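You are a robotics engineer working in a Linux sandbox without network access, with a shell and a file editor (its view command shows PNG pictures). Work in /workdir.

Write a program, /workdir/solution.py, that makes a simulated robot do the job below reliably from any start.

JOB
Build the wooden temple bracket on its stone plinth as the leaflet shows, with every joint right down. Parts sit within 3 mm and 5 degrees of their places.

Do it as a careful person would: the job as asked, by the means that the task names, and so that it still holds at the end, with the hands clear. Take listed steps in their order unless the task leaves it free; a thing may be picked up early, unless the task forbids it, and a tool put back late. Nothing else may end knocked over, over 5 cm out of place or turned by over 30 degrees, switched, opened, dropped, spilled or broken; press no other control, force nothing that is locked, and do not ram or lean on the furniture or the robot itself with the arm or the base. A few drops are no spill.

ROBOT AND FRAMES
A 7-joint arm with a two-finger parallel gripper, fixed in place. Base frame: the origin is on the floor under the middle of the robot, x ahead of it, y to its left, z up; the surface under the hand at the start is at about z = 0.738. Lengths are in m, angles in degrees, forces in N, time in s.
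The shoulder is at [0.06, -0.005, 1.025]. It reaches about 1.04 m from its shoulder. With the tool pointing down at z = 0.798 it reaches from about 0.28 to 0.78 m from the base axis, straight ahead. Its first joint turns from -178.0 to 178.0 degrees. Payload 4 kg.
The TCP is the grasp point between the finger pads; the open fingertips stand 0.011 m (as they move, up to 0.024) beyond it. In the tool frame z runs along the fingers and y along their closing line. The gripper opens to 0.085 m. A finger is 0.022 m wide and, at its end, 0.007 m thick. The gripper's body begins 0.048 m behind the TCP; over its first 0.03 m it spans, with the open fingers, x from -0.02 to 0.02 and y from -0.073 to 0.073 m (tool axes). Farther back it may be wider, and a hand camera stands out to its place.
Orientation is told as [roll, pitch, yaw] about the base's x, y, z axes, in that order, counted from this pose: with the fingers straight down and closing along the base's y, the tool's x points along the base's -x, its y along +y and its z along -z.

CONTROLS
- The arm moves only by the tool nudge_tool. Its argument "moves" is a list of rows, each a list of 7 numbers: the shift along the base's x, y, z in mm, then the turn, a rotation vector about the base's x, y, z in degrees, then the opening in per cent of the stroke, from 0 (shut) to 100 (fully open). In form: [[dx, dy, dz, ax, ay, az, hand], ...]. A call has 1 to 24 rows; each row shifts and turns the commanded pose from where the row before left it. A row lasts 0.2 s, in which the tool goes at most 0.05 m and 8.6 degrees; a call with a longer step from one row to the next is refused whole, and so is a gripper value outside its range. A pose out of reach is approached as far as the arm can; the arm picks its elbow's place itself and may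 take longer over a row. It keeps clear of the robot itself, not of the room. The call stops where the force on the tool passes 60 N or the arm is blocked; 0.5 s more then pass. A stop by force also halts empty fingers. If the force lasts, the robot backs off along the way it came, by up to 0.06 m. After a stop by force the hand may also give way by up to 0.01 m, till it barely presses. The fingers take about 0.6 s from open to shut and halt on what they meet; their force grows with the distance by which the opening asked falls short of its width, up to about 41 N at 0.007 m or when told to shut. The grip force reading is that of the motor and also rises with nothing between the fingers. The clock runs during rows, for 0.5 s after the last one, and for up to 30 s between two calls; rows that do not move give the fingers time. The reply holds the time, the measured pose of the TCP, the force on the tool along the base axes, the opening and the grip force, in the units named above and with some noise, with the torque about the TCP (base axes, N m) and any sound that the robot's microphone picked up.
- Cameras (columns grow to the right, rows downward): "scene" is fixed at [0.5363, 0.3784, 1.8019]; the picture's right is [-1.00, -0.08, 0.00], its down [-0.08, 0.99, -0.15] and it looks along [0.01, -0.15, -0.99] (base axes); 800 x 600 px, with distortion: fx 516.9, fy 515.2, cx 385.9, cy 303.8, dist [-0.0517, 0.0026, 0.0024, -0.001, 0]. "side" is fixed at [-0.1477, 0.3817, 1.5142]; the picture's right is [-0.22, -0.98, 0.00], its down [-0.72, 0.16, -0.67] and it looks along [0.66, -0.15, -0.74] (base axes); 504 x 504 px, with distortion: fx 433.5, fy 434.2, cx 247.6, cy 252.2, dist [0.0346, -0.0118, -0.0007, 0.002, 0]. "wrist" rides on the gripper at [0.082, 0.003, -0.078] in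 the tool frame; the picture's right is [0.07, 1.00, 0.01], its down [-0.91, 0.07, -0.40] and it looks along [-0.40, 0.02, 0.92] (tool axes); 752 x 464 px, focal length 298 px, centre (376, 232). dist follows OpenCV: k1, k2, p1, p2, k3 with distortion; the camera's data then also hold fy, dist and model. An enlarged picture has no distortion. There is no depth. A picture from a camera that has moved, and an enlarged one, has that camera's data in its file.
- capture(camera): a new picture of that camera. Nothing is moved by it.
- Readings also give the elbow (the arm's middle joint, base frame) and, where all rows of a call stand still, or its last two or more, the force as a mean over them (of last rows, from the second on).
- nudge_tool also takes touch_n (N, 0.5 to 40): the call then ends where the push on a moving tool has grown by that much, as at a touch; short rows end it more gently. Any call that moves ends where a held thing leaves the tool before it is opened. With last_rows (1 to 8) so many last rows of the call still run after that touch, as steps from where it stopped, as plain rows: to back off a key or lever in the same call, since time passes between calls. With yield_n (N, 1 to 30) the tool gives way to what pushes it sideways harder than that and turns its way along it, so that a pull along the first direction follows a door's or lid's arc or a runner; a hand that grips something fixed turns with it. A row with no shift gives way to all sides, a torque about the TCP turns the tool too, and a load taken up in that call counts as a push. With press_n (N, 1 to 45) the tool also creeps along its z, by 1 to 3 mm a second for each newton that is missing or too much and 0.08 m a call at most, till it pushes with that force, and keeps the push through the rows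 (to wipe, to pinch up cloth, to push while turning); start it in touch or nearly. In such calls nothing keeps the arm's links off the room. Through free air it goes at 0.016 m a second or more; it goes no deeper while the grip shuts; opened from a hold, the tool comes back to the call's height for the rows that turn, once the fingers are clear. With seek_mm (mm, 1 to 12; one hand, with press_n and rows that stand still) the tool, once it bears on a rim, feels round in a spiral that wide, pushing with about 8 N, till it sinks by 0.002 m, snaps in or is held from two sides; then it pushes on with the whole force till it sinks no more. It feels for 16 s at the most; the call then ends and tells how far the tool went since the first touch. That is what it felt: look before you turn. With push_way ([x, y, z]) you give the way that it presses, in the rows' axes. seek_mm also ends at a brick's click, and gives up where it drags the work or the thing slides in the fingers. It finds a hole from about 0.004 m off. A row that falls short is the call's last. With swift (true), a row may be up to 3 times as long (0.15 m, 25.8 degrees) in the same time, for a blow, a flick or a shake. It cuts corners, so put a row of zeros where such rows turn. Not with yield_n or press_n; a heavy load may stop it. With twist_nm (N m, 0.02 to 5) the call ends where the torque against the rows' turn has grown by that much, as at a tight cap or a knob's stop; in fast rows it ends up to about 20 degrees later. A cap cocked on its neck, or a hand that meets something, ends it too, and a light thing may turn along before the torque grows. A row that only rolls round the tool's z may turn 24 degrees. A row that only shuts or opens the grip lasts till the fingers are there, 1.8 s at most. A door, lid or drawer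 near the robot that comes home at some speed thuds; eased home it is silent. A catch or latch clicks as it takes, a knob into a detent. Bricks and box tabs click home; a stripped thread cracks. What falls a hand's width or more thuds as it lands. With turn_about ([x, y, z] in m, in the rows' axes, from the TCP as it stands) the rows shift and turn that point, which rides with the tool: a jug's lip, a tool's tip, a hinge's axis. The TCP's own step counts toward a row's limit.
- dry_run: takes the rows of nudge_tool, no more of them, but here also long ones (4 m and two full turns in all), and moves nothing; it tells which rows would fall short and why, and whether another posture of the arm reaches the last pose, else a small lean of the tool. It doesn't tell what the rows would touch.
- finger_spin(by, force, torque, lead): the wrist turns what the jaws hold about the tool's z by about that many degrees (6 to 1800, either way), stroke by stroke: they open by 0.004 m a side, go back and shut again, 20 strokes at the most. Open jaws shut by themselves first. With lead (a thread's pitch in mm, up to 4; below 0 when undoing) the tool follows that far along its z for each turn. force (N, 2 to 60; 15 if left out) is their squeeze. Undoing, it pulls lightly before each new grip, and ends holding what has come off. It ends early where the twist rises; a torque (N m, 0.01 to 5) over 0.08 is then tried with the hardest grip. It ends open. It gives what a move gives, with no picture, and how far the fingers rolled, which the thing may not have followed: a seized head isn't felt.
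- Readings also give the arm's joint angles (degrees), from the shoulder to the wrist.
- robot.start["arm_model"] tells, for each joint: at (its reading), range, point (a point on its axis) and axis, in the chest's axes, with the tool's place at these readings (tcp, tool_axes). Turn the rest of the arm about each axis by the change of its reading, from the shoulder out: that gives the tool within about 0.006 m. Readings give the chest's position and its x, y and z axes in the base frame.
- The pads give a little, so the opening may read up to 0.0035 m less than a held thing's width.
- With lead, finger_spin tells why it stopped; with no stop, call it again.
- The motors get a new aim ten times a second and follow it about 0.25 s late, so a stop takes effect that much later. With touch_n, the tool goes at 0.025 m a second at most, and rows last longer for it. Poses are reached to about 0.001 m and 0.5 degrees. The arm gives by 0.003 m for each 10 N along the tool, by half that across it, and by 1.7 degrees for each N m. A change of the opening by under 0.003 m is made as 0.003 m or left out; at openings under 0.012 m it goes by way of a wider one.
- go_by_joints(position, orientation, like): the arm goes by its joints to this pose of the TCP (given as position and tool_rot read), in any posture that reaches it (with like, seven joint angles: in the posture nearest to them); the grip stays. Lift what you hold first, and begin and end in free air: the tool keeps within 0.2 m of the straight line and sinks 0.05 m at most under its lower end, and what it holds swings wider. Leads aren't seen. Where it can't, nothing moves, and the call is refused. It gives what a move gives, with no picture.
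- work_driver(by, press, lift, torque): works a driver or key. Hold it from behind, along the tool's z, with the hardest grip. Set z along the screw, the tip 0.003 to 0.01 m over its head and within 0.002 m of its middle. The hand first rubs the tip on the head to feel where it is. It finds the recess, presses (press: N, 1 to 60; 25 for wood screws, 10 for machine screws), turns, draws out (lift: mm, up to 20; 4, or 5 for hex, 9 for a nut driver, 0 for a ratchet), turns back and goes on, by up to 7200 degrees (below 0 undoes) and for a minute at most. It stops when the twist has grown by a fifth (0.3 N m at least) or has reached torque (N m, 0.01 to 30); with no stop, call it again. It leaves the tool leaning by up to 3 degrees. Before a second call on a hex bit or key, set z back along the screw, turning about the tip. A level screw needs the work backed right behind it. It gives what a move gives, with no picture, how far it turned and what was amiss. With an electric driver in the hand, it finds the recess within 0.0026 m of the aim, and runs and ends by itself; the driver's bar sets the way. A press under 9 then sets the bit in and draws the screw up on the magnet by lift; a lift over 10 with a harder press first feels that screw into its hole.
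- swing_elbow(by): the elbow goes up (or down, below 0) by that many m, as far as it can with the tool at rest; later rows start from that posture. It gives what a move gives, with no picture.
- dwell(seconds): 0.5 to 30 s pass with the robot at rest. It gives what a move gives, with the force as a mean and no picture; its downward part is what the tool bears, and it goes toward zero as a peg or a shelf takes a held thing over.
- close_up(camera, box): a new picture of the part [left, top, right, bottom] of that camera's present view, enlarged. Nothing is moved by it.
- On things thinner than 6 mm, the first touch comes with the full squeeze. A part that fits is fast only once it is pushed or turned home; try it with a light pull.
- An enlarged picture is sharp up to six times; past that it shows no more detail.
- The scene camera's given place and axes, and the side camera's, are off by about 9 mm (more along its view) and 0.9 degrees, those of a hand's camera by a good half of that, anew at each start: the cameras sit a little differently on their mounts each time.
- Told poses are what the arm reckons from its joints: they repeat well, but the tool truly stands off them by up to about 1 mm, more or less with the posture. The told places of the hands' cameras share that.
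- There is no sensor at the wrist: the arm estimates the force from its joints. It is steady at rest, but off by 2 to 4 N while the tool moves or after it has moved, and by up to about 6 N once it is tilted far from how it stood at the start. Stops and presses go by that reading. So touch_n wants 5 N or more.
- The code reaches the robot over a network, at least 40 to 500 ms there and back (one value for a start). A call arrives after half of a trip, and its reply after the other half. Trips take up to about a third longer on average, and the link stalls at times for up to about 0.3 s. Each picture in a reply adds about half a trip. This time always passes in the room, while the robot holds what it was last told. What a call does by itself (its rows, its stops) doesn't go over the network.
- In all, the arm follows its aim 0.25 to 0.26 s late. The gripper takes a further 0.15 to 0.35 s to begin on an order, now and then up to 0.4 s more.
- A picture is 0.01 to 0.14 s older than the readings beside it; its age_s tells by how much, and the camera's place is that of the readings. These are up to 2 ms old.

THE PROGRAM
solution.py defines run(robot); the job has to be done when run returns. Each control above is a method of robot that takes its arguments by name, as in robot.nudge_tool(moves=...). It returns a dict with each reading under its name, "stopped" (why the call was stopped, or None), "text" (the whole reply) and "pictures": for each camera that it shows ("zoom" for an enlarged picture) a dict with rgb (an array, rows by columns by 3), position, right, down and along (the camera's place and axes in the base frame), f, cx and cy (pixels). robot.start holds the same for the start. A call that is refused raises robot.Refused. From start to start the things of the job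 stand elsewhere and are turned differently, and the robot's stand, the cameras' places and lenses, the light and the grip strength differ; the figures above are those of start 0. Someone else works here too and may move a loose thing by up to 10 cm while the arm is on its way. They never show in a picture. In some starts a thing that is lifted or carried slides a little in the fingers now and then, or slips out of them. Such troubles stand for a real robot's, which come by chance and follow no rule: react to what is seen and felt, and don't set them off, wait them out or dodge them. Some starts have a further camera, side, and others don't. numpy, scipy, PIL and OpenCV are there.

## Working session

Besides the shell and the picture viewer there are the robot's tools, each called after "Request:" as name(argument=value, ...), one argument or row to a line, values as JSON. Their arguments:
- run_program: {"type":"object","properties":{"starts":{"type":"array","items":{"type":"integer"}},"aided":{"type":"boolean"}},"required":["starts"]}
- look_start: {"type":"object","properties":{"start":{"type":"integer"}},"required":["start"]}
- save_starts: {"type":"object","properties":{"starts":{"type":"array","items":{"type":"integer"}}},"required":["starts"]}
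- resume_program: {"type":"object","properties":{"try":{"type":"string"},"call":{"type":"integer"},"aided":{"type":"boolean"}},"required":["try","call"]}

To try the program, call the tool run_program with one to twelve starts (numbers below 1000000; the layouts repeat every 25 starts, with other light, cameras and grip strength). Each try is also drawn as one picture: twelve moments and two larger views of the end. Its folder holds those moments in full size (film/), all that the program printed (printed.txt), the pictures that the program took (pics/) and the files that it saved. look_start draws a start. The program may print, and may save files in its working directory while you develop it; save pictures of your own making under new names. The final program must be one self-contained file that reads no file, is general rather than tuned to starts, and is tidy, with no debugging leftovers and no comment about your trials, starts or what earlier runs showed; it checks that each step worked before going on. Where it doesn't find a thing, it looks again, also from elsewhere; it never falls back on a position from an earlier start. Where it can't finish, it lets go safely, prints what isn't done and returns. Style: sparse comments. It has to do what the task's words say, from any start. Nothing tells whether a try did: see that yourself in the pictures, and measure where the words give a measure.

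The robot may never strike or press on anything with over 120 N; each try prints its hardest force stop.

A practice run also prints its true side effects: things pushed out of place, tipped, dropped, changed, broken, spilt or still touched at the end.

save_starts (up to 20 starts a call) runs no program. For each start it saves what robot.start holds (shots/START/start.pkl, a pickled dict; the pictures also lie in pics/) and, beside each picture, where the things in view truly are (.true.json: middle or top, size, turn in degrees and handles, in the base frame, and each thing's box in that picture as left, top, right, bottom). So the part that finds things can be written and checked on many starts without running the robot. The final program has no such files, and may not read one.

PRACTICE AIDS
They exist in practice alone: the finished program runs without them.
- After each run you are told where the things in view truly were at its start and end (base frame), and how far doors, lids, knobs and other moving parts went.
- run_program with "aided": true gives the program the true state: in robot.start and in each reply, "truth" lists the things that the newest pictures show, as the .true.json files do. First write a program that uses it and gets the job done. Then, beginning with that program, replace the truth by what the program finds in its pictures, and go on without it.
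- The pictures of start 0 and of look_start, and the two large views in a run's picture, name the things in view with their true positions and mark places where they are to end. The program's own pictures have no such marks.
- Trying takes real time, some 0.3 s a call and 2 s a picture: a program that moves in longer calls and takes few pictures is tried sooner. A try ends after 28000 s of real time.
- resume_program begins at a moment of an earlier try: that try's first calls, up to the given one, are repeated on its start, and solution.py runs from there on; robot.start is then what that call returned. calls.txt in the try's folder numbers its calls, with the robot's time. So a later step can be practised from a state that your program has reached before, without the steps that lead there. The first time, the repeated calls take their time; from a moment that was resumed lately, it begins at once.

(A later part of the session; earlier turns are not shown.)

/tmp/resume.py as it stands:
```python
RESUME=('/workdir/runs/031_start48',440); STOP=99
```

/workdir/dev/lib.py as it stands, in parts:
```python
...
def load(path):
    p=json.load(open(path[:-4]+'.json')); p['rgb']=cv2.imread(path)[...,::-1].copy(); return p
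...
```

```bash
cd /workdir; cat src/g_build.py src/z_run.py; cat dev/build.sh dev/ev.sh
```

```text
HOVER, DRAW, SLACK = 24.0, 130.0, 2.2
PATIENCE = 28


def sweep(tool):
    """The shift by which a hand that has tipped a bar on its edge pushes it over."""
    return -24 * unit(tool[:3, 2] * (1, 1, 0)) * (abs(tool[2, 1]) > 0.4)


def circling(bite):
    """Rows of shifts along, outward and up, and a turn, by which a part circles a little while the chamfers meet."""
    yield 0, 0, bite + 1, 0
    for k, share in enumerate(np.linspace(0.08, 1, 15)):
        yield *fan((bite + 0.5 - 4.5 * share) * Z, [90 * k], [0.9 * min(1, 5 * share, 3 - 3 * share)])[0], 0


def weaving(bite):
    """Such rows for a green beam. The blue beams tip sooner than slide, so the laps must be felt for:
    the notches rub on the blue stubs till they straddle them, slide inward, and swing till each lap falls in."""
    way = [(0, 7, 2 * bite + 2, 0)]
    way += [(along, 7 + 1.5 * (-1) ** k, 2 * bite + max(0.5 - 1.5 * k, -4), 0)
            for k, along in enumerate((0, 0, 0, 0, 1.4, 0, -1.4, 0))]
    way += [(0, 4, bite + 1, 0), (0, 0.5, bite - 1.5, 0)]
    way += [(0, 0, 0.7 * bite * (1 - k / 8), (1.8 - 0.15 * k) * (-1) ** k) for k in range(9)]
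    return [row for a, b in zip(way, way[1:]) for row in (a, np.add(a, b) / 2)] + way[-1:]


class Builder(Site):
    def placing(self, space, held, width, seat, margin, like=None):
        """The least cost of seating a part that is held so, and the part's pose for it."""
        options, poses = [], alike(self.nominal(seat))
        for pose in poses if like is None else [nearest(poses, like)]:
            tool = pose @ inverse(held)
            lean = space.workable(tool, seat.entry + 4, 8) if tool[2, 2] < -0.65 else None
            if lean is not None and not space.blocked(tool := self.arm.leaned(tool, 8), width + 7, margin):
                options.append((0.6 * lean + (abs(self.arm.posture(tool)[1]) / 300) ** 2, pose))
        return min(options, key=lambda option: option[0], default=None)

    def picking(self, space, grasp):
        """The further cost of taking a part so, or None if the hand can't. From under the eaves it draws it out."""
        tool, load = grasp.tool, grasp.part.at(grasp.hold)
        if space.sunk(tool, grasp.width + 4, 0.5) or space.workable(tool, grasp.depth + HOVER) is None:
            return None
        cost = 3 * sum(np.abs(apply(tool - other, box([0], (0, 50), (0, -50)))).max() < 20 for other in self.shunned)
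        grasp.way, grasp.gap = Z, space.room(tool, grasp.width, load, 500 * Z)
        if grasp.gap and not space.roofed(grasp.part):
            return cost + 8 / grasp.gap ** 2
        grasp.way = -tool[:3, 2]
        out = grasp.backed(DRAW)
        if (grasp.way[2] > 0.97 or space.workable(out, 30) is None
                or space.blocked(out, grasp.width + 14, 3, load) or space.roofed(load.at(out @ load.pose))):
            return None
        grasp.gap = space.room(tool, grasp.width, load, DRAW * grasp.way)
        return grasp.gap and cost + 3 + 8 / grasp.gap ** 2

    def plan_direct(self, part, seat, instead=None, also=()):
        space, later = self.space(instead or part), self.space(instead or part, also)

        def judge(grasp):
            cost = self.in_sight(grasp) and self.picking(later, grasp)
            placing = cost and self.placing(space, grasp.hold, grasp.width, seat, 1.2)
            return placing and (cost + placing[0], placing[1])

        return cheapest([grasp for grasp in grasps(part) if grasp.hold[2, 2] < -0.65], judge)

    def in_sight(self, grasp):
        """Whether the camera sees an end, peg or notch of a bar that is held so, even after a slide."""
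        shape, view = grasp.part.shape, self.arm.preview("wrist", np.eye(4))
        marks = shape.points[shape.sharp & (np.abs(shape.ways[:, 1]) > 0.9) & (shape.points[:, 2] > shape.body.high[2] - 1)]
        marks = grasp.part.at(grasp.hold).world(marks)
        return not shape.is_bar or ((marks[:, 0] > 12) & view.shows(marks + 12 * X)).any()

    def free_spots(self, space, grasp, attitude):
        """Places on the table where a part can be set down from this grasp, the nearest first."""
        kind, centre, opening = grasp.part.kind, self.plinth.pose[:3, 3], grasp.width + 4
        if space.sunk(laid(kind, self.scale, attitude, centre).pose @ inverse(grasp.hold), opening, 0.3):
            return
        spots = centre + box(span(400, 20), span(400, 20), [0])
        away, out = np.linalg.norm(spots - centre, axis=1), np.linalg.norm((spots - self.arm.shoulder)[:, :2], axis=1)
        room = cKDTree(space.points[:, :2]).query(spots[:, :2])[0]
        costs = np.linalg.norm(spots - grasp.part.centre, axis=1) + 0.3 * away + 0.7 * np.abs(out - 560)
        costs -= 5 * np.minimum(room, grasp.part.radius + 40)
        good = (self.area.find_simplex(spots[:, :2]) >= 0) & (away > 170) & (out < 740) & (room > 24)
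        for spot in spots[good][np.argsort(costs[good])][:60]:
            for yaw in sorted(span(165, 15), key=abs):
                part = laid(kind, self.scale, turn(yaw * Z) @ attitude, spot)
                tool = part.pose @ inverse(grasp.hold)
                poses = [tool, frame(sweep(tool)) @ tool] if sweep(tool).any() else [tool]
                if (all(space.workable(pose, 40) is not None for pose in poses)
                        and not space.passage(envelope(kind, self.scale), part.pose, 14, 500 * Z)
                        and not any(space.blocked(raised(pose, 5), opening, 5) for pose in poses)):
                    yield part

    def plan_staging(self, part, also=()):
        """A grasp and a place on the table where the part lies more upright, or can be taken better."""
        space = self.space(part)
        seat = next(seat for seat in self.seats if seat.kind == part.kind and not seat.part)

        def rights(grasp):
            there = laid(part.kind, self.scale, grasp.attitudes()[0], self.plinth.pose[:3, 3])
            return (tilt_of(there.pose) < tilt_of(grasp.part.pose) - 20 and self.picking(space, grasp)
                    and not space.sunk(there.pose @ inverse(grasp.hold), grasp.width + 4, 0.3))

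        def handy(there):
            if self.is_ready(there):
                grasp = self.plan_direct(there, seat, part, also)[1]
                return grasp and grasp.way[2] == 1
            return abs(wrap(tilt_of(there.pose), 90)) > 20 or any(map(rights, grasps(there)))

        def judge(grasp):
            if cost := self.picking(space, grasp):
                for attitude in grasp.attitudes()[:1 if self.is_ready(part) else None]:
                    for there in filter(handy, itertools.islice(self.free_spots(space, grasp, attitude), 0, 60, 5)):
                        return cost + (tilt_of(attitude) - tilt_of(grasp.attitudes()[0])) / 4, there
            return None

        options = [grasp for grasp in grasps(part) if grasp.attitudes()]
        for grasp in options:
            grasp.cost += tilt_of(grasp.attitudes()[0]) / 4
        return cheapest(options, judge)

    def locate(self, part):
        """Looks closely at a loose part."""
        view = self.arm.look(part.bounds, border=22)
        twins, others = [part.at(part.pose), part.at(part.pose)], [p for p in self.parts if p is not part]
        for twin, reach in zip(twins, (1.2, 7)):
            search([view], loose(twin, 1, 1), [reach, reach, 0, 0, 0, 3 if part.shape.is_bar else 10], 1.2, others)
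            fit([view], [twin], [loose(twin, 3, 5, 0.5, 0.1)], others)
        twin = max(twins, key=lambda p: p.quality)
        DEBUG and DEBUG('locate', part.kind, twin.centre - part.centre, twin.quality, view=view, parts=[twin])
        if twin.quality < 0.7:
            raise Trouble(f"the {part.kind} is not where it was")
        part.pose = twin.pose

    def see_held(self, view, others=()):
        """Measures how the part sits in the fingers."""
        tool, held = self.arm.pose, self.held
        if self.arm.opening < 4:
            raise Trouble(f"the {held.kind} has slipped out")
        pads = tool @ frame((fingertip(self.arm.opening) - 7) * Z)
        spin = 4 if held.kind == "column" else 0
        trials = []
        for reach, pitch in ((1.5, 0), (9, 0), (9, -9), (9, 9), (12, -20), (12, 20)):
            part = held.at(pads @ turn(pitch * Y) @ inverse(pads) @ tool @ held.pose)
            search([view], Freedom([part], pads, [1] * 6), [reach, 1, reach, 0, min(reach, 6), 0], reach / 9 + 0.6, others)
            fit([view], [part], [Freedom([part], pads, [1, 0.5, 1, 0.15, 1, 0.25]),
                                 Freedom([part], part.pose, [0, 0, 0, 0, 0, spin])], others)
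            trials.append(part)
            if part.quality > 0.8:
                break
        part = max(trials, key=lambda p: p.quality + 0.05 * (p is trials[0]))
        DEBUG and DEBUG('held', (inverse(tool) @ part.pose)[:3, 3] - held.pose[:3, 3], turn_of(inverse(tool) @ part.pose @ inverse(held.pose)), [p.quality for p in trials], view=view if len(trials) > 1 else None, parts=[part])
        if part.quality < 0.55:
            raise Trouble(f"the {held.kind} does not sit right in the fingers")
        held.pose = inverse(tool) @ part.pose
        return part

    def take_hold(self, grasp, clear):
        """Comes to a part from that far off and grips it."""
        arm, part, hover = self.arm, grasp.part, grasp.depth + HOVER
        self.travel(grasp.backed(clear), grasp.width + 2 * grasp.gap)
        try:
            if clear > hover:
                arm.home_in(grasp.backed(hover), 2, pace=15)
            self.locate(part)
            arm.home_in(grasp.backed(grasp.depth + 8), 0.8)
            if not arm.follow([grasp.tool], pace=4, touch_n=9):
                raise Trouble(f"the fingers met something at the {part.kind}")
            arm.grip(0)
            DEBUG and DEBUG('gripped', arm.opening, grasp.width, arm.force)
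            if not -4.5 < arm.opening - grasp.width < 2:
                arm.grip(max(arm.opening, grasp.width) + 2 * grasp.gap)
                raise Trouble(f"the fingers missed the {part.kind}")
        except Trouble:
            if part in self.loose:
                self.lose(part)
            self.shunned.append(grasp.tool)
            arm.follow([grasp.backed(clear)], pace=15)
            raise

    def pick(self, grasp):
        arm, part, upward = self.arm, grasp.part, grasp.way[2] == 1
        clear = grasp.depth + HOVER if upward else DRAW
        self.take_hold(grasp, clear)
        self.loose.remove(part)
        self.held, self.width = part.at(grasp.hold), arm.opening
        if not arm.follow([grasp.backed(14 if self.is_ready(part) and upward else clear)], pace=7):
            raise Trouble(f"the {part.kind} did not come up")

    def rise(self, height, pace):
        poses = [self.arm.leaned(raised(self.arm.aim, z), 25) for z in np.linspace(0, height, 6)[1:]]
        self.arm.follow([pose for pose in poses if pose is not None], pace=pace, rest=1)

    def set_down(self, there):
        arm, tool = self.arm, there.pose @ inverse(self.held.pose)
        self.travel(raised(tool, 22))
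        with contextlib.suppress(Trouble):
            self.see_held(arm.look(self.held.at(arm.pose @ self.held.pose).bounds), self.parts)
        tool, space = there.pose @ inverse(self.held.pose), self.space()
        if arm.opening < 4 or space.workable(tool, 22) is None or space.blocked(tool, self.width + 4, -1):
            raise Trouble(f"the {there.kind} has slid in the fingers")
        arm.home_in(raised(tool, 14), 1.5)
        arm.follow([tool], pace=2, rest=1, touch_n=7)
        arm.grip(arm.opening + (3.2 if sweep(tool).any() else 10))
        self.held = None
        if sweep(tool).any():
            arc = [share * sweep(tool) + lift * Z for share, lift in ((0.25, 2.8), (0.5, 4), (1, 4))]
            arm.follow([frame(shift) @ arm.aim for shift in arc], pace=2, touch_n=9)
        self.rise(35, 10)
        self.loose.append(there)
        if not self.is_ready(there):
            self.lose(there)

    def match_tower(self, view, seats, others):
        """The woodwork as a picture shows it; empty unless it, and the parts in these seats, are in place."""
        twins = {seat: seat.part.at(seat.part.pose) for seat in self.seats[len(self.tower) > 1:] if seat.part}
        others = [*others, *self.loose] + [self.plinth] * (len(self.tower) > 1)
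        group, axis = list(twins.values()), frame(self.plinth.centre)
        search([view], Freedom(group, axis, [1] * 6), [2.8, 2.8, 0, 0, 0, 0], 0.7, others)
        self.fit_tower([view], twins, [Freedom(group, axis, [0.7, 0.7, 0, 0, 0, 0.05])], others)
        DEBUG and DEBUG('tower', group[-1].centre - self.tower[-1].centre, np.average([p.quality for p in group], weights=[p.evidence + 1e-6 for p in group]), [twins[s].quality for s in seats if s in twins], view=view, parts=group + others)
        amiss = any(p.quality < 0.8 * p.shape.fair_match and p.evidence > 25 for s, p in twins.items() if s in seats)
        return {} if amiss or sum(p.evidence * (p.shape.fair_match - p.quality) for p in group) > 8 else twins

    def see_tower(self, view, seats, others=()):
        twins = self.match_tower(view, seats, others)
        for seat, twin in twins.items():
            seat.part.pose = twin.pose
        return bool(twins)

    def sight(self, seat):
        """Sees the held part and its seat in one picture; gives the part and the picture."""
        part = self.held.at(self.arm.pose @ self.held.pose)
        view = self.arm.look(np.vstack([part.bounds, self.nominal(seat).bounds]), border=8 if part.shape.is_bar else 22)
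        part = self.see_held(view, self.tower)
        DEBUG and DEBUG('  sight', (lambda T: (T[:3, 3], turn_of(T)))(inverse(nearest(alike(self.target(seat)), part.pose)) @ part.pose), 'F', self.arm.force)
        return part, view

    def goal(self, seat, like=None):
        """The target, turned that way round which suits the present hold, or else most like the given pose."""
        placing = self.placing(self.space(), self.held.pose, self.width, seat, 0.0, like)
        if not placing:
            raise Trouble(f"the {seat.kind} can't be seated as it is held")
        return self.held.at(nearest(alike(self.target(seat)), placing[1]))

    def over(self, pose, height):
        tool = self.arm.leaned(raised(pose @ inverse(self.held.pose), height), 15, pose[:3, 3] + height * Z)
        if tool is None:
            raise Trouble("the seat is out of reach")
        return tool

    def approach(self, seat):
        """Comes over the seat; a broad part stays a little back, so that the camera sees the tenon."""
        goal, space = self.goal(seat), self.space()
        tool = self.over(goal.pose, seat.entry * self.scale + 16)
        back = frame(-(goal.shape.high[0] + 8) * unit(tool[:3, 0] * (1, 1, 0))) @ tool
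        if seat.step <= 3 and space.workable(back, 0) is not None and not space.blocked(back, self.width, 3, self.held):
            tool = back
        self.travel(tool)
        part, view = self.sight(seat)
        if not self.see_tower(view, seat.joints, [part]):
            self.doubt = True
            raise Trouble("the tower is not as it was")

    def eased(self, seat, goal):
        """The goal, brought towards square, so that the joints below come to the middle of their play."""
        nominal, shift = self.nominal(seat), self.shift_of(10) if "beam" in seat.kind else self.shift_of(2) / 2
        step = inverse(goal) @ frame(shift) @ nearest(alike(nominal), goal)
        limits = np.array([2.5, 0.4, 0] if seat.kind == "green beam" else [1, 1, 0] if seat.central else [0.4, 0.4, 0])
        return goal @ frame(np.clip(step[:3, 3], -limits, limits)) @ turn(np.clip(turn_of(step)[2], -0.5, 0.5) * Z)

    def lower(self, seat, offset):
        """One try at the joint, that far off its middle; tells whether the part went right down."""
        arm, entry, bite = self.arm, seat.entry * self.scale, seat.bite * self.scale
        for _ in range(3):
            goal, before = self.goal(seat, arm.pose @ self.held.pose), self.held.bounds
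            start = goal.pose @ frame(np.r_[offset, 0])
            arm.follow([self.over(start, entry + 8)], pace=15)
            arm.home_in(self.over(start, entry + 3), 0.6)
            self.sight(seat)
            if np.abs(apply(arm.pose, self.held.bounds) - apply(arm.pose, before)).max(0) @ (1, 1, 0.4) < 1:
                break
        outward = np.copysign(1, start[:3, 1] @ (goal.centre - self.plinth.centre))
        poses = [self.over(start @ frame((along, outward * across, 0)) @ turn(yaw * Z), height)
                 for along, across, height, yaw in (weaving if seat.kind == "green beam" else circling)(bite)]
        end = self.eased(seat, goal.pose)
        arm.follow(poses + [self.over(end, 1), self.over(end, 0)], pace=3,
                   touch_n=14 if seat.central else 8, rest=1)
        part, view = self.sight(seat)
        return part.centre[2] - goal.centre[2] < 2.5 and self.match_tower(view, seat.joints, [part])

    def insert(self, seat):
        arm = self.arm
        for _ in range(3):
            self.approach(seat)
            seat.tries += 1
            if self.lower(seat, fan(np.zeros(3), [135 * seat.tries], [0.8 * (seat.tries > 2)])[0, :2]):
                break
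            DEBUG and DEBUG('TROUBLE', 'retry', seat.kind)
            self.rise(seat.entry + 8, 4)
        else:
            self.doubt = True
            raise Trouble(f"the {seat.kind} does not go down")
        part, target = self.held.at(arm.pose @ self.held.pose), self.target(seat).pose
        arm.grip(arm.opening + 7)
        yaw = heading(nearest(alike(part), target)[:, 0])
        self.held, seat.part = None, part.at(frame(target[:3, 3]) @ turn(yaw * Z))
        self.rise(32, 10)
        self.check_seat(seat)

    def check_seat(self, seat):
        part = seat.part
        view = self.arm.look(part.bounds, border=8 if part.shape.is_bar else 25)
        if not (self.see_tower(view, [seat, *seat.joints]) and self.sits(part, [view])):
            self.doubt = True
            raise Trouble(f"the {seat.kind} does not sit right")
        DEBUG and DEBUG('SEATED', seat.kind, self.nominal(seat).local(part.pose[:3, 3]), turn_of(inverse(self.nominal(seat).pose) @ part.pose)[2])
        # One of a green beam's laps is behind the hand, so it takes a look from all round.
        self.doubt = seat.kind == "green beam"

    def worst_offset(self):
        return max(np.linalg.norm(seat.part.centre - self.nominal(seat).centre) for seat in self.seats)

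    def true_up(self):
        """The play of the joints adds up, so the top is slid back over the plinth's middle by its long green arm."""
        def judge(grasp):
            if space.workable(grasp.tool, 50) is not None:
                grasp.gap = space.room(grasp.tool, grasp.width, None, 500 * Z)
            return grasp.gap and (8 / grasp.gap ** 2, None)

        self.truings, self.doubt = self.truings + 1, True
        arm, part = self.arm, next(part for part in self.tower if part.kind == "long green arm")
        space, shift = self.space(part), (self.shift_of(10) + self.shift_of(12)) * (-0.5, -0.5, 0)
        if grasp := cheapest(grasps(part), judge)[1]:
            DEBUG and DEBUG('=== truing', self.worst_offset(), shift, grasp.gap, grasp.depth, 180 - tilt_of(grasp.tool))
            self.take_hold(grasp, grasp.depth + HOVER)
            try:
                arm.home_in(frame(shift) @ grasp.tool, 0.5, pace=1)
            finally:
                arm.grip(arm.opening + 8)
                self.rise(50, 10)

    def candidates(self, kind):
        return sorted((part for part in self.loose if part.kind == kind),
                      key=lambda part: np.linalg.norm((part.centre - self.plinth.centre)[:2]))

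    def make_room(self):
        """Moves a part aside that the growing tower would shut in; tells whether there was one."""
        later = [seat for seat in self.seats if not seat.part]
        for k, seat in list(enumerate(later))[1:]:
            also = [self.nominal(other) for other in later[:k]]
            for part in self.candidates(seat.kind)[sum(p.kind == seat.kind for p in also):][:1]:
                space = self.space(part, also)
                if not any(self.picking(space, grasp) and grasp.way[2] == 1 for grasp in grasps(part)):
                    DEBUG and DEBUG('=== make room', part.kind)
                    if self.stage(part, also):
                        return True
        self.rearranged = False
        return False

    def stage(self, part, also=()):
        _, grasp, there = self.plan_staging(part, also)
        DEBUG and DEBUG('=== staging', part.kind, part.centre, tilt_of(part.pose), grasp and (there.centre, tilt_of(there.pose), grasp.gap, grasp.depth, 180 - tilt_of(grasp.tool), grasp.way))
        if grasp:
            self.doubt = self.is_aloft(part)
            self.pick(grasp)
            self.set_down(there)
        return bool(grasp)

    def plan_drag(self, part):
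        space = self.space(part)
        spots = part.world(part.shape.spots[0][1])
        top = np.r_[part.centre[:2], spots[np.linalg.norm((spots - part.centre)[:, :2], axis=1) < 16, 2].max()]
        inward = heading(self.arm.shoulder - top)
        tools = [pointing(top, inward + yaw, pitch) @ frame((11 * (pitch > 0), 0, -fingertip(0)))
                 for pitch in (0, 20, 40, 55) for yaw in sorted(span(150, 30), key=abs)]
        tools = [tool for tool in tools if space.workable(tool, 30) is not None and not space.blocked(tool, 0, 1)]
        for length, way in itertools.product((35, 70, 120), sorted(span(165, 15), key=abs)):
            shift = fan(np.zeros(3), [inward + way], [length])[0]
            there = part.at(frame(shift) @ part.pose)
            if abs(way) > 45 and self.area.find_simplex(there.centre[:2]) < 0:
                continue
            if space.passage(envelope(part.kind, part.scale), part.pose, -2, shift):
                continue
            for tool in tools:
                if space.workable(frame(shift) @ tool, 30) is not None and not space.blocked(tool, 0, 1, ray=shift):
                    if any(self.picking(space, grasp) for grasp in grasps(there)):
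                        return tool, shift
                    break
        return None

    def drag(self, part):
        """Draws a part that can't be gripped into the open, with the shut fingers on its top."""
        arm, plan = self.arm, self.plan_drag(part)
        DEBUG and DEBUG('=== drag', part.kind, part.centre, plan and (180 - tilt_of(plan[0]), plan[1]))
        if plan:
            tool, shift = plan
            self.travel(raised(tool, 25), 0)
            arm.follow([raised(tool, -6)], pace=3, touch_n=7)
            arm.follow([arm.aim] * 6 + [frame(shift) @ arm.aim], pace=5, press_n=8, push_way=[0, 0, -1])
            arm.aim = arm.pose
            self.rise(30, 10)
            self.lose(part)
        return bool(plan)

    def handle(self, part, seat):
        """Seats a part, or else brings it a step nearer to that; tells whether there was a way."""
        if self.buried(part):
            return False
        grasp = part.kind == seat.kind and not self.is_aloft(part) and self.plan_direct(part, seat)[1]
        if not grasp:
            return self.stage(part)
        DEBUG and DEBUG('=== plan', seat.kind, part.centre, (grasp.gap, grasp.depth, 180 - tilt_of(grasp.hold), grasp.hold[:3, 3]))
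        self.pick(grasp)
        self.insert(seat)
        return True

    def work_towards(self, seat):
        wanted = self.candidates(seat.kind)
        fallen = sorted((part for part in self.loose if not self.is_ready(part)), key=lambda part: -part.centre[2])
        neighbours = (other for part in wanted for other in self.loose if gap_between(part, other) < 16)
        if not (any(self.handle(part, seat) for part in fallen)
                or self.rearranged and self.make_room()
                or any(self.handle(part, seat) for part in wanted if part not in fallen)
                or any(self.stage(other) for other in neighbours if other not in wanted + fallen)
                or any(self.drag(part) for part in wanted + fallen if not self.is_aloft(part))):
            for part in wanted:
                self.lose(part)
            self.hints.append(self.plinth.centre)
            raise Trouble(f"no {seat.kind} can be {'got at' if wanted else 'found'}")

    def put_aside(self):
        grasp = Grasp(self.held.at(self.arm.pose @ self.held.pose), self.arm.pose, self.width, 0, 0)
        for attitude in grasp.attitudes():
            for there in self.free_spots(self.space(), grasp, attitude):
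                return self.set_down(there)
        raise Trouble(f"there is no room to put the {self.held.kind} down")

    def free_hand(self):
        if self.held:
            self.arm.follow([], rest=4)
            DEBUG and DEBUG('opening', self.arm.opening, self.width, self.arm.pose[:3, 3])
            if self.arm.opening > 4:
                return self.put_aside()
            self.hints.append(apply(self.arm.pose, self.held.centre))
            self.held = None

    def recover(self):
        self.free_hand()
        if self.doubt:
            self.check_tower()
        if self.hints or self.searching:
            self.find_missing()

    def withdraw(self):
        arm = self.arm
        for _ in range(2):
                self.free_hand()
        if self.held:
            arm.follow([raised(arm.aim, self.table - arm.aim[2, 3])], pace=5, touch_n=7)
            arm.grip(arm.opening + 10)
            self.held = None
            self.rise(60, 10)
            self.travel(self.lookout(45), STROKE)

    def build(self):
        tallest, stalled, reason = 0, 0, None
        while stalled < PATIENCE:
            DEBUG and DEBUG('state', self)
            seat = next((seat for seat in self.seats if not seat.part), None)
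            try:
                if self.area is None:
                    self.survey()
                elif self.held or self.doubt or self.hints or self.searching:
                    self.recover()
                elif seat:
                    self.work_towards(seat)
                elif self.worst_offset() > SLACK and self.truings < 3:
                    self.true_up()
                else:
                    break
            except Exception as trouble:
                DEBUG and DEBUG('TROUBLE', trouble if isinstance(trouble, Trouble) else 'CRASH ' + repr(trouble) + traceback.format_exc())
                reason = trouble
            stalled = 0 if len(self.tower) > tallest else stalled + 1
            tallest = max(tallest, len(self.tower))
        DEBUG and DEBUG('INSPECT', np.array([np.linalg.norm(s.part.centre - self.nominal(s).centre) for s in self.seats if s.part]))
        self.withdraw()
        DEBUG and DEBUG('END', sum(not seat.part for seat in self.seats))
        if left := [f"{seat.kind} (step {seat.step})" for seat in self.seats if not seat.part]:
            print(f"Not done: {', '.join(left)}. The last trouble: {reason}.")
        elif self.worst_offset() > 3:
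            print(f"Not done: a part sits {self.worst_offset():.1f} mm off its place.")


def run(robot):
    Builder(Arm(robot)).build()
#!/bin/bash
# build.sh: debug build; build.sh final: DEBUG lines stripped
cd /workdir
if [ "$1" = final ]; then cat src/[a-z]_*.py | grep -v DEBUG > solution.py; else cat src/[a-z]_*.py dev/x_state.py dev/x_debug.py "$@" > solution.py; fi
python -m py_compile solution.py && wc -l solution.py
#!/bin/bash
# ev.sh RUN: events of all its starts
cd /workdir/runs; for d in $1*; do echo "#### $d"; grep -E 'heard|short by|TROUBLE|FOUND|staging|drag|gone|INSPECT|via' $d/debug.txt | head -${2:-14} | python3 -c "
import sys,re
last=None
for l in sys.stdin:
    w=l.split(); l=' '.join([w[0]]+w[3:])
    if 'INSPECT' in l: l=w[0]+' INSPECT max %.2f'%max(map(float,re.findall(r'[\d.]+',l.split('INSPECT')[1])))
    if 'recognise' in l: l=l[:48]
    print(re.sub(r'(\d\d+)\.\d*',r'\1',l)[:130])"; done
```

```bash
cd /workdir; cat dev/x_roll3.py; cat dev/resume.sh; cat dev/x_debug.py; cat dev/x_state.py
```

```text
VARIANTS = [('a', 3.2, 0, 0), ('b', 5, 0, 0), ('c', 3.2, 1.2, 0), ('d', 3.2, 0.5, 5), ('e', 4, 0.5, 12), ('f', 5, 1.2, 0)]
_k = [0]
def _set_down(self, there):
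    arm, tool = self.arm, there.pose @ inverse(self.held.pose)
    self.travel(raised(tool, 22))
    with contextlib.suppress(Trouble):
        self.see_held(arm.look(self.held.at(arm.pose @ self.held.pose).bounds), self.parts)
    tool = there.pose @ inverse(self.held.pose)
    watch = tilt_of(there.pose) > 45
    name, gap, press, pace = VARIANTS[_k[0] % len(VARIANTS)] if watch else VARIANTS[1]; _k[0] += int(watch)
    arm.home_in(raised(tool, 14), 1.5)
    arm.follow([raised(tool, -press)], pace=2, rest=1, touch_n=9); F = arm.force
    self.held = None
    if pace:
        arm.follow([frame(sweep(tool) * (1 + pace / 15)) @ arm.aim], arm.opening + gap, pace=pace)
    else:
        arm.grip(arm.opening + gap)
        arm.follow([frame(share * sweep(tool) + lift * Z) @ arm.aim for share, lift in ((0.25, 2.8), (0.5, 4), (1, 4))], pace=2, touch_n=9)
    view = arm.look(there.bounds, border=30); trials = []
    axis = there.pose[:3, 0]
    for roll in (-140, -130, -50, -40, 40, 50, 130, 140):
        att = turn(roll * axis) @ frame(axes=there.pose[:3, :3])
        if abs(wrap(tilt_of(att), 90)) < 2:
            p = laid(there.kind, self.scale, att, np.r_[there.centre[:2], self.table] + sweep(tool) / 2)
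            search([view], loose(p, 1, 1), [5, 35, 0, 0, 0, 12], 1.5); fit([view], [p], [loose(p, 3, 5)]); trials.append(p)
    p = max(trials, key=lambda p: p.quality)
    DEBUG('LOOK', name if watch else 'topple', there.kind, round(tilt_of(p.pose)), p.quality, 'moved', (p.centre - there.centre) @ unit(sweep(tool)), F)
    self.rise(35, 10)
    self.loose.append(p)
Builder.set_down = _set_down
def _trials(self):
    def roll(part):
        space = self.space(part); GRIP_DEPTHS[part.kind], old = (NIP / part.scale,), GRIP_DEPTHS[part.kind]
        options = sorted((g for g in grasps(part) if abs(g.hold[2, 0]) < 0.1 and abs(g.depth - NIP) < 0.01), key=lambda g: g.cost); GRIP_DEPTHS[part.kind] = old
        for g in options:
            if self.picking(space, g):
                for att in [frame(axes=part.pose[:3, :3]) @ turn(40 * s * X) for s in (1, -1)] if self.is_ready(part) else g.attitudes()[:1]:
                    for there in self.free_spots(space, g, att):
                        self.pick(g); self.set_down(there); return
        raise Trouble('no plan')
    for kind, n in (('short blue arm', 12), ('short green arm', 18), ('blue beam', 30)):
        try:
            part = self.candidates(kind)[0]
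            for _ in range(30):
                if _k[0] >= n: break
                roll(part); part = self.loose[-1]
        except Exception as e:
            DEBUG('TROUBLE', repr(e), traceback.format_exc()[-300:])
            self.free_hand(); self.find_missing()
Builder.build = _trials
#!/bin/bash
# resume.sh FOLDER CALL [STOP] [extra files]
cd /workdir; echo "RESUME=('/workdir/runs/$1',$2); STOP=${3:-99}" > /tmp/resume.py; shift; shift; shift; dev/build.sh /tmp/resume.py "$@"
np.set_printoptions(precision=2, suppress=True, linewidth=200)
_t0 = time.time(); _summary = []; _states = {}; RESUME = None; STOP = 99; LIMIT = 2400
class _Spy:
    def __init__(self, robot):
        self.robot, self.start, self.Refused, self.n, self.log, self.truth, self.t = robot, robot.start, robot.Refused, 0, [], None, 0
    def __getattr__(self, name):
        def call(**kw):
            self.n += 1
            if time.time() - _t0 > LIMIT: _summary.append('TIME CAP'); raise KeyboardInterrupt
            try:
                r = getattr(self.robot, name)(**kw)
            except self.Refused as e:
                self.log.append((name, kw, str(e))); DEBUG('REFUSED', str(e)); raise
            self.log.append((name, kw, {k: ({c: {a: b for a, b in p.items() if a != 'rgb'} for c, p in v.items()} if k == 'pictures' else v) for k, v in r.items()}))
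            self.truth = r.get('truth') or self.truth; self.t = r.get('time_s', self.t)
            for line in r['text'].splitlines():
                if any(w in line for w in ('sound', 'reach', 'heard', 'short')): DEBUG('!!', line)
            return r
        return call
def _fmt(a):
    if isinstance(a, (float, np.floating)): return '%.2f' % a
    if isinstance(a, (list, tuple)): return '(' + ' '.join(map(_fmt, a)) + ')'
    return str(a)
def DEBUG(tag, *a, view=None, parts=()):
    if tag == 'identify': return
    if tag == 'state':
        _states[_spy.n] = dump_state(a[0])
        if len(a[0].tower) >= STOP: raise KeyboardInterrupt
        return
    line = ' '.join(['%3d %4.0f %4.0f' % (_spy.n, _spy.t, time.time() - _t0), tag, *map(_fmt, a)])
    open('debug.txt', 'a').write(line + '\n')
    if tag in ('TROUBLE', 'END'): _summary.append(line[:4] + line[14:100].replace('TROUBLE', ''))
    for k, view in enumerate([] if view is None else view if isinstance(view, list) else [view]):
        im = view.rgb[..., ::-1].copy()
        for t in trace_all([view], parts, (), 2):
            g, tr = t.match(t.part.world(t.points), 0.3)
            for p, q in zip(t.origin, tr):
                cv2.circle(im, tuple(int(x) for x in p * 16), 12, (255, 255, 0) if q > 0.25 else (255, 0, 255), -1, cv2.LINE_AA, 4)
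        cv2.imwrite('v%03d_%s%s.jpg' % (_spy.n, tag.strip(), k or ''), im)
_run = run
def run(robot):
    global _spy
    _spy = _Spy(robot)
    try:
        if RESUME:
            folder, call = RESUME
            _spy.start, log, _ = pickle.load(open(folder + '/log.pkl', 'rb'))
            _spy.log, _spy.n = log[:call], call
            b = load_state(folder, call, _spy); assert b.call == call
            b.build()
        else:
            _run(_spy)
    except KeyboardInterrupt: pass
    except Exception:
        DEBUG('CRASH', traceback.format_exc()); _summary.append(traceback.format_exc()[-200:])
    print('\n'.join(_summary[:3] + _summary[3:][-4:]))
    pickle.dump((_spy.start, _spy.log, _states), open('log.pkl', 'wb'))


import pickle, time, traceback, io
class _P(pickle.Pickler):
    def persistent_id(self, o):
        if isinstance(o, Shape): return ('shape', [k for k, v in SHAPES.items() if v is o][0])
        if isinstance(o, type) and globals().get(o.__name__) is o and o.__module__ == Part.__module__: return ('class', o.__name__)
        if isinstance(o, View): return ('none', 0)
        if isinstance(o, Arm): return ('none', 0)
class _U(pickle.Unpickler):
    def persistent_load(self, p):
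        return SHAPES[p[1]] if p[0] == 'shape' else globals()[p[1]] if p[0] == 'class' else None
def dump_state(b):
    f = io.BytesIO(); a = b.arm
    _P(f).dump((b.__dict__, {k: v for k, v in a.__dict__.items() if k not in ('robot', 'first', 'mounts')}, {k: m.error for k, m in a.mounts.items()}))
    return f.getvalue()
def load_state(folder, call, robot=None):
    start, log, states = pickle.load(open(folder + '/log.pkl', 'rb'))
    class Fake: pass
    fake = Fake(); fake.start = start
    b = Builder(Arm(fake)); b.arm.robot = robot
    call = max(k for k in states if k <= call)
    d, a, m = _U(io.BytesIO(states[call])).load()
    d.pop('arm'); b.__dict__.update(d); b.arm.__dict__.update(a)
    for k in m: b.arm.mounts[k].error = m[k]
    b.call = call
    for s, t in zip(b.seats, leaflet()): s.central = t.central
    return b
```

```bash
cd /workdir; dev/resume.sh 031_start25 188 99 dev/x_roll3.py; cat > dev/t9.py <<'E'
import pickle
s,l,st=pickle.load(open('/workdir/runs/031_start25/log.pkl','rb'))
print(sorted(st)[:20])
E
python dev/t9.py
```

```text
2461 solution.py
[0, 54, 67, 85, 102, 118, 136, 154, 171, 188, 205, 222, 238, 256, 275, 292, 310, 328, 347, 367]
```

Request:
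resume_program(
  try="031_start25",
  call=188,
)

```text
start 25: the program ran to its end; ended at 1053 s after 476 calls; force stops 0; side effects: none; picture: runs/036_start25/film.png
truly, at the start (base frame, m): stone plinth middle [0.566, 0.321, 0.762], turned 59.0 degrees; round column middle [0.723, 0.187, 0.768], turned 159.0 degrees; large cross block middle [0.667, 0.106, 0.753], turned 108.0 degrees; short blue arm middle [0.286, 0.387, 0.753], turned 133.0 degrees; short green arm middle [0.442, 0.225, 0.753], turned 170.0 degrees; grooved block middle [0.76, -0.074, 0.748], turned -116.0 degrees; grooved block middle [0.893, 0.253, 0.748], turned -167.0 degrees; grooved block middle [0.534, 0.147, 0.748], turned 135.0 degrees; grooved block middle [0.643, 0.008, 0.748], turned -23.0 degrees; small cross block middle [0.599, 0.155, 0.748], turned -57.0 degrees; long blue arm middle [0.29, 0.572, 0.753], turned -122.0 degrees; long green arm middle [0.417, 0.468, 0.753], turned 47.0 degrees; grooved block middle [0.75, 0.141, 0.748], turned 61.0 degrees; grooved block middle [0.756, 0.035, 0.748], turned -84.0 degrees; grooved block middle [0.875, 0.128, 0.748], turned -107.0 degrees; grooved block middle [0.716, 0.249, 0.748], turned 153.0 degrees
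truly, at the end (base frame, m): stone plinth middle [0.566, 0.321, 0.762], turned 59.0 degrees; round column middle [0.566, 0.322, 0.801], turned -121.0 degrees; large cross block middle [0.565, 0.322, 0.836], turned 59.0 degrees; short blue arm middle [0.565, 0.322, 0.854], turned -122.0 degrees; short green arm middle [0.566, 0.321, 0.854], turned 148.0 degrees; grooved block middle [0.76, -0.074, 0.748], turned -116.0 degrees; grooved block middle [0.893, 0.253, 0.748], turned -167.0 degrees; grooved block middle [0.544, 0.286, 0.872], turned -121.0 degrees; grooved block middle [0.643, 0.008, 0.748], turned -23.0 degrees; small cross block middle [0.566, 0.322, 0.872], turned -121.0 degrees; long blue arm middle [0.29, 0.572, 0.753], turned -122.0 degrees; long green arm middle [0.417, 0.468, 0.753], turned 47.0 degrees; grooved block middle [0.75, 0.141, 0.748], turned 61.0 degrees; grooved block middle [0.756, 0.035, 0.748], turned -84.0 degrees; grooved block middle [0.875, 0.128, 0.748], turned -107.0 degrees; grooved block middle [0.587, 0.357, 0.872], turned -121.0 degrees
188  IndexError('list index out of range') Traceback (most recent call last):
  Fil
188  IndexError('list index out of range') Traceback (most recent call last):
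  Fil
```

```bash
cd /workdir; grep -E "LOOK|TROUBLE" runs/036_start25/debug.txt | cut -c1-140
```

```text
188    0  210 TROUBLE IndexError('list index out of range') Traceback (most recent call last):
188    0  210 TROUBLE IndexError('list index out of range') Traceback (most recent call last):
201  321  227 LOOK topple blue beam 0 0.97 moved -8.75 [-0.8  1.1  1.1]
217  349  249 LOOK topple blue beam 90 0.95 moved 9.04 [-1.2  0.6  3.1]
233  376  269 LOOK a blue beam 90 0.98 moved -6.34 [-0.6 -0.7  2.7]
248  397  284 LOOK b blue beam 90 0.98 moved -9.39 [0.6 0.6 4.4]
263  420  299 LOOK c blue beam 90 0.97 moved -1.10 [-0.8  0.2  6.3]
277  439  314 LOOK d blue beam 0 0.95 moved 14.94 [0.  1.  3.2]
292  462  330 LOOK topple blue beam 90 0.98 moved 8.30 [-0.9  1.   1.7]
306  482  344 LOOK e blue beam 0 0.95 moved 25.89 [1.1 0.6 2.7]
324  512  363 LOOK topple blue beam 90 0.93 moved 7.14 [-0.1  1.3  1.5]
340  538  380 LOOK f blue beam 0 0.98 moved 10.36 [-0.3 -0.1  5.9]
358  566  397 LOOK topple blue beam 90 0.94 moved 8.84 [-1.9  2.2  3.9]
374  593  414 LOOK a blue beam 0 0.99 moved 8.32 [-0.7  0.8  3.6]
389  615  429 LOOK topple blue beam 0 0.97 moved -7.89 [-1.   0.8  2. ]
406  644  447 LOOK topple blue beam 90 0.95 moved 7.57 [-1.8  1.   2.4]
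422  670  463 LOOK b blue beam 90 0.99 moved -7.16 [-0.4  0.8  1.4]
437  693  477 LOOK c blue beam 90 0.99 moved -7.60 [-1.3 -1.9  5.3]
451  712  490 LOOK d blue beam 0 0.97 moved 9.86 [-0.5 -1.5  5.1]
467  737  506 LOOK topple blue beam 90 0.93 moved 8.23 [1.  2.  0.8]
482  760  522 LOOK e blue beam 0 0.97 moved 18.27 [-0.7 -0.2  1.1]
498  786  539 LOOK topple blue beam 90 0.93 moved 1.75 [-0.9  3.   1.8]
514  813  556 LOOK f blue beam 0 0.98 moved 11.45 [0.7 0.2 5.2]
531  839  571 LOOK topple blue beam 90 0.95 moved 8.82 [-0.7  1.   3. ]
549  868  589 LOOK a blue beam 0 0.99 moved 10.89 [-1.2  0.8  3. ]
565  894  606 LOOK topple blue beam 90 0.95 moved 9.29 [-0.9  1.2  2.7]
581  920  622 LOOK b blue beam 0 0.98 moved 11.53 [ 0.4 -0.7  2.2]
597  946  638 LOOK topple blue beam 90 0.95 moved 7.97 [-0.1  1.8  1.6]
614  974  655 LOOK c blue beam 0 0.98 moved 9.27 [ 1.2 -0.5  5.6]
630 1000  669 LOOK topple blue beam 90 0.93 moved 8.64 [-0.6  1.7  1.5]
646 1024  684 LOOK d blue beam 0 0.97 moved 12.42 [-0.2  0.4  4.8]
663 1051  701 LOOK topple blue beam 90 0.93 moved 9.49 [-0.6  1.6  1.8]
```

```bash
cd /workdir; sed -i "s/^VARIANTS = .*/VARIANTS = [('d', 3.2, 0.5, 5), ('e', 4, 0.5, 9), ('f', 5, 1.2, 0)]/; s/else VARIANTS\[1\]/else VARIANTS[2]/; s/(('short blue arm', 12), ('short green arm', 18), ('blue beam', 30))/(('short green arm', 9), ('long blue arm', 15), ('long green arm', 21), ('green beam', 27))/" dev/x_roll3.py; dev/resume.sh 031_start46 70 99 dev/x_roll3.py; cat src/c_arm.py
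```

```text
2461 solution.py


DOWN = np.diag([-1.0, 1, -1, 1])
STROKE = 85.0


def pointing(position, yaw, pitch=0.0):
    """A tool pose; a positive pitch brings the camera to the upper side."""
    return frame(position) @ turn(yaw * Z) @ DOWN @ turn(pitch * Y)


def limb(a, b, radius):
    way = unit(b - a)
    side = unit(np.cross(way, way[[1, 2, 0]] * (1, -2, 3)))
    ring = [radius * apply(turn(angle * way), side) for angle in range(0, 360, 45)]
    return np.vstack([a + ring, b + ring])


class Arm:
    def __init__(self, robot):
        self.robot = robot
        start = robot.start
        model = start["arm_model"]
        joints = 1000 * (np.vstack([model["point"], model["tcp"]])[1::2] + start["chest position"])
        self.shoulder = joints[0]
        self.upper, self.fore, self.hand = np.linalg.norm(np.diff(joints, axis=0), axis=1)
        self.reach = self.upper + self.fore - 13
        self.mounts = {name: Mount() for name in start["pictures"]}
        self.read(start)
        self.aim, self.asked, self.strained = self.pose, self.opening, False
        self.first = {name: self.view(name, picture) for name, picture in start["pictures"].items()}
        self.camera = inverse(self.pose) @ self.first["wrist"].told
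        lens = self.camera[:3, 3] + box((-21, 20), (-24, 24), (-42, 0))
        self.housing = Solids([limb(-102 * Z, -240 * Z, 42), limb(-235 * Z, -(self.hand + 45) * Z, 58),
                               box((-56, 20), (-19, 19), (-124, -83)), box((0, 80), (-46, 46), (-170, -138)),
                               np.vstack([lens, box([30], (-15, 15), (-132, -112))])])
        self.forearm = Solids([limb(0 * Z, self.fore * Z, 70)])

    def read(self, reply):
        axes = Rotation.from_euler("xyz", reply["tool_rot"], degrees=True).as_matrix()
        self.pose = frame(1000 * np.array(reply["position"]), axes) @ DOWN
        self.opening = 1000 * reply["opening"]
        self.elbow = 1000 * np.array(reply["elbow"])
        self.joints = np.array(reply["joint angles"])
        self.force = np.array(reply["ft_force"])

    def wrist(self, tool):
        return apply(tool, -self.hand * Z)

    def posture(self, tool):
        """The elbow's place and the last joint's angle with the elbow up, or None out of reach."""
        line = self.wrist(tool) - self.shoulder
        length = np.linalg.norm(line)
        if not 270 < length < self.reach or np.hypot(*line[:2]) < 215 or np.hypot(*tool[:2, 3]) < 330:
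            return None
        along = (self.upper ** 2 - self.fore ** 2 + length ** 2) / (2 * length)
        up = unit(Z - line * line[2] / length ** 2)
        elbow = line * along / length + up * np.sqrt(self.upper ** 2 - along ** 2)
        forearm = unit(line - elbow)
        hinge = np.cross(forearm, tool[:3, 2])
        if not -0.38 < forearm @ tool[:3, 2] < 0.98 or hinge @ np.cross(Z, line) < 0:
            return None
        return self.shoulder + elbow, heading([-hinge @ tool[:3, 1], hinge @ tool[:3, 0]])

    def leaned(self, tool, most, pivot=None):
        """The pose itself where it is in reach, else tipped by as little as will do."""
        pivot = tool[:3, 3] if pivot is None else pivot
        axis = unit(np.cross(tool[:3, 2], pivot - self.shoulder) * (1, 1, 0))
        for angle in sorted(span(most, 0.5 if most < 20 else 1.5), key=abs):
            pose = about(pivot, turn(angle * axis)) @ tool
            if self.posture(pose):
                return pose
        return None

    def follow(self, poses, opening=None, pace=40.0, rest=0, **options):
        """Goes through the poses; tells whether the tool came to the last one unhindered."""
        if opening is not None:
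            self.asked = opening
        hand = float(np.clip(100 * self.asked / STROKE, 0, 100))
        rows = []
        for a, b in zip([self.aim] + poses, poses):
            step = np.r_[b[:3, 3] - a[:3, 3], turn_of(b @ inverse(a))]
            n = 1 + int(max(np.linalg.norm(step[:3]) / pace, np.linalg.norm(step[3:]) / 8.5))
            rows += [(step / n).tolist() + [hand]] * n
            self.aim = b
        rows += [[0.0] * 6 + [hand]] * rest
        for k in range(0, len(rows), 24):
            reply = self.robot.nudge_tool(moves=rows[k:k + 24], **options)
            self.read(reply)
            short = "out of reach" in reply["text"]
            self.strained |= short
            if reply["stopped"] or short:
                DEBUG and DEBUG('stopped', reply['stopped'], self.force)
                self.aim = self.pose
                return False
        # The commanded pose creeps on long ways, so the reckoning leans on the reading.
        self.aim = toward(self.aim, self.pose, min(1.0, 0.3 + np.abs(rows)[:, :6].sum() / 150), 0.3)
        return True

    def home_in(self, tool, tolerance, pace=8.0):
        """Goes to a pose near by, and corrects what is left till the reading is within the tolerance."""
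        for _ in range(4):
            if not self.follow([tool], pace=pace, rest=1):
                raise Trouble("the hand was stopped on its way")
            if np.linalg.norm((self.pose - tool)[:3, 3] * (1, 1, 0.5)) < tolerance:
                return

    def grip(self, opening):
        return self.follow([], opening, rest=2)

    def sags(self):
        """Whether the hand's turns have swung the elbow far aside."""
        posture = self.posture(self.pose)
        return bool(posture) and posture[0][2] - self.elbow[2] > 90

    def raise_elbow(self):
        with contextlib.suppress(self.robot.Refused):
            DEBUG and DEBUG('!! elbow', self.joints, self.pose[:3, 3])
            self.read(self.robot.swing_elbow(by=0.3))
            DEBUG and DEBUG('!! elbow', self.joints, self.pose[:3, 3])

    def jump(self, tool):
        """Goes by the joints to a pose in free air, with the elbow up."""
        like = [heading(self.wrist(tool) - self.shoulder), 30, 0, 80, 0, 65, self.posture(tool)[1]]
        angles = Rotation.from_matrix((tool @ DOWN)[:3, :3]).as_euler("xyz", degrees=True)
        self.read(self.robot.go_by_joints(position=(tool[:3, 3] / 1000).tolist(), orientation=angles.tolist(),
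                                          like=[float(angle) for angle in like]))
        self.aim, self.strained = tool, False

    def view(self, camera, picture):
        solids = [apply(self.pose, b) for b in finger_boxes(self.opening)]
        if camera != "wrist":
            wrist = self.wrist(self.pose)
            solids += [limb(self.shoulder, self.elbow, 60), limb(self.elbow, wrist, 60),
                       limb(apply(self.pose, -70 * Z), apply(self.pose, -(self.hand + 50) * Z), 58),
                       apply(self.pose, box((0, 105), (-35, 35), (-190, -60)))]
        return View(picture, self.mounts[camera], Solids(solids))

    def picture(self, camera, window=None):
        # An enlarged picture has a colour cast of its own, so all of the hand's pictures are taken as such.
        if window is None and camera == "wrist":
            window = 0, 0, *self.first[camera].size
        if window is None:
            picture = self.robot.capture(camera=camera)["pictures"][camera]
        else:
            picture = self.robot.close_up(camera=camera, box=[int(edge) for edge in window])["pictures"]["zoom"]
        if camera == "wrist":
            self.camera = toward(self.camera, inverse(self.pose) @ told_pose(picture), 0.12, 0.12)
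            self.pose = told_pose(picture) @ inverse(self.camera)
        return self.view(camera, picture)

    def preview(self, camera, tool):
        """What a camera would have in sight with the tool at that pose."""
        view = copy.copy(self.first[camera])
        view.screen, view.drift = None, np.zeros(3)
        if camera == "wrist":
            view.told = tool @ self.camera
        return view

    def look(self, points, camera="wrist", border=8.0):
        """A picture, enlarged as far as it still holds the points."""
        view = self.preview(camera, self.pose)
        pixels = view.project(np.vstack([points + step for step in box(*[(-border, border)] * 3)]))
        low, high = np.clip([pixels.min(0), pixels.max(0)], 0, view.size)
        half = view.size * max(((high - low) / view.size).max(), 1 / 6) / 2
        middle = np.clip((low + high) / 2, half, view.size - half)
        return self.picture(camera, np.r_[middle - half, middle + half])
```

Request:
resume_program(
  try="031_start46",
  call=70,
)

```text
start 46: the program ran to its end; ended at 1568 s after 754 calls; force stops 0; side effects: none; picture: runs/037_start46/film.png
truly, at the start (base frame, m): stone plinth middle [0.536, 0.284, 0.759], turned -55.0 degrees; round column middle [0.758, -0.01, 0.765], turned -169.0 degrees; large cross block middle [0.675, 0.219, 0.75], turned 165.0 degrees; short blue arm middle [0.343, 0.277, 0.75], turned -9.0 degrees; short green arm middle [0.164, 0.41, 0.75], turned 149.0 degrees; grooved block middle [0.356, 0.345, 0.746], turned -111.0 degrees; grooved block middle [0.599, 0.057, 0.746], turned -130.0 degrees; grooved block middle [0.675, 0.034, 0.746], turned -73.0 degrees; grooved block middle [0.723, 0.311, 0.746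], turned 116.0 degrees; small cross block middle [0.403, 0.181, 0.746], turned 58.0 degrees; long blue arm middle [0.438, 0.474, 0.75], turned 49.0 degrees; long green arm middle [0.295, 0.562, 0.75], turned 53.0 degrees; grooved block middle [0.511, 0.157, 0.746], turned 54.0 degrees; grooved block middle [0.579, 0.182, 0.746], turned -33.0 degrees; grooved block middle [0.826, 0.245, 0.746], turned 137.0 degrees; grooved block middle [0.699, 0.361, 0.746], turned 84.0 degrees
truly, at the end (base frame, m): stone plinth middle [0.536, 0.284, 0.759], turned -55.0 degrees; round column middle [0.758, -0.01, 0.765], turned -169.0 degrees; large cross block middle [0.675, 0.219, 0.75], turned 165.0 degrees; short blue arm middle [0.343, 0.277, 0.75], turned -9.0 degrees; short green arm middle [0.178, 0.405, 0.745], turned 98.0 degrees; grooved block middle [0.356, 0.345, 0.746], turned -111.0 degrees; grooved block middle [0.599, 0.057, 0.746], turned -130.0 degrees; grooved block middle [0.675, 0.034, 0.746], turned -73.0 degrees; grooved block middle [0.723, 0.311, 0.746], turned 116.0 degrees; small cross block middle [0.403, 0.181, 0.746], turned 58.0 degrees; long blue arm middle [0.739, 0.107, 0.745], turned 150.0 degrees; long green arm middle [0.444, 0.439, 0.745], turned 48.0 degrees; grooved block middle [0.511, 0.157, 0.746], turned 54.0 degrees; grooved block middle [0.579, 0.182, 0.746], turned -33.0 degrees; grooved block middle [0.826, 0.245, 0.746], turned 137.0 degrees; grooved block middle [0.699, 0.361, 0.746], turned 84.0 degrees
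```

```bash
cd /workdir; grep -E "LOOK|TROUBLE" runs/037_start46/debug.txt | grep -v topple | cut -c14-100
```

```text
 LOOK d short green arm 90 0.95 moved 5.77 [0.5 0.3 2.4]
 LOOK e short green arm 0 0.96 moved 29.19 [-0.3  0.4  1.7]
 LOOK f short green arm 90 0.96 moved -2.60 [-0.8  0.3  5.6]
 LOOK d short green arm 0 0.98 moved 19.63 [-0.8 -0.4  3.5]
 LOOK e short green arm 0 0.46 moved 22.56 [-1.2 -0.1  4.7]
 LOOK f short green arm 90 0.96 moved -11.64 [-1.5 -1.4  4.7]
 LOOK d short green arm 0 0.96 moved 28.91 [-2.5  1.   3.5]
 LOOK e short green arm 0 0.97 moved 23.67 [-2.6  1.1  4.4]
 LOOK f short green arm 90 0.96 moved -1.78 [-1.  -0.8  5.8]
 LOOK d long blue arm 0 0.79 moved 18.37 [-0.8  1.2  3.6]
 LOOK e long blue arm 0 0.93 moved 28.12 [-0.1  2.8  2.9]
 LOOK f long blue arm 0 0.94 moved 16.32 [0.4 0.1 3.9]
 LOOK d long blue arm 0 0.94 moved 20.21 [-1.2  1.2  2.2]
 LOOK e long blue arm 0 0.94 moved 27.78 [0.5 1.5 2.4]
 LOOK f long blue arm 90 0.96 moved -3.70 [0.3 1.3 3. ]
 LOOK d long green arm 0 0.95 moved 19.97 [-2.   0.9  4.6]
 LOOK e long green arm 0 0.96 moved 20.43 [-0.6 -1.   4. ]
 LOOK f long green arm 90 0.92 moved -3.51 [-1.  -0.2  6.2]
 LOOK d long green arm 0 0.95 moved 20.29 [-2.7 -0.1  4.4]
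 LOOK e long green arm 0 0.98 moved 20.92 [-1.   1.1  2.9]
 LOOK f long green arm 90 0.86 moved -9.17 [-2.2  0.3  5.7]
 LOOK d green beam 90 0.87 moved -1.14 [-1.7  0.5  3.5]
 LOOK e green beam 0 0.97 moved 19.00 [-1.8  1.3  5. ]
 LOOK f green beam 0 0.94 moved 13.05 [ 1.5 -0.9  1.7]
 LOOK d green beam 90 0.87 moved -7.89 [-1.5  0.1  1. ]
 LOOK e green beam 90 0.91 moved 14.14 [-2.3  0.6  1.3]
 LOOK f green beam 90 0.88 moved -5.65 [-2.2 -0.6  2.4]
```

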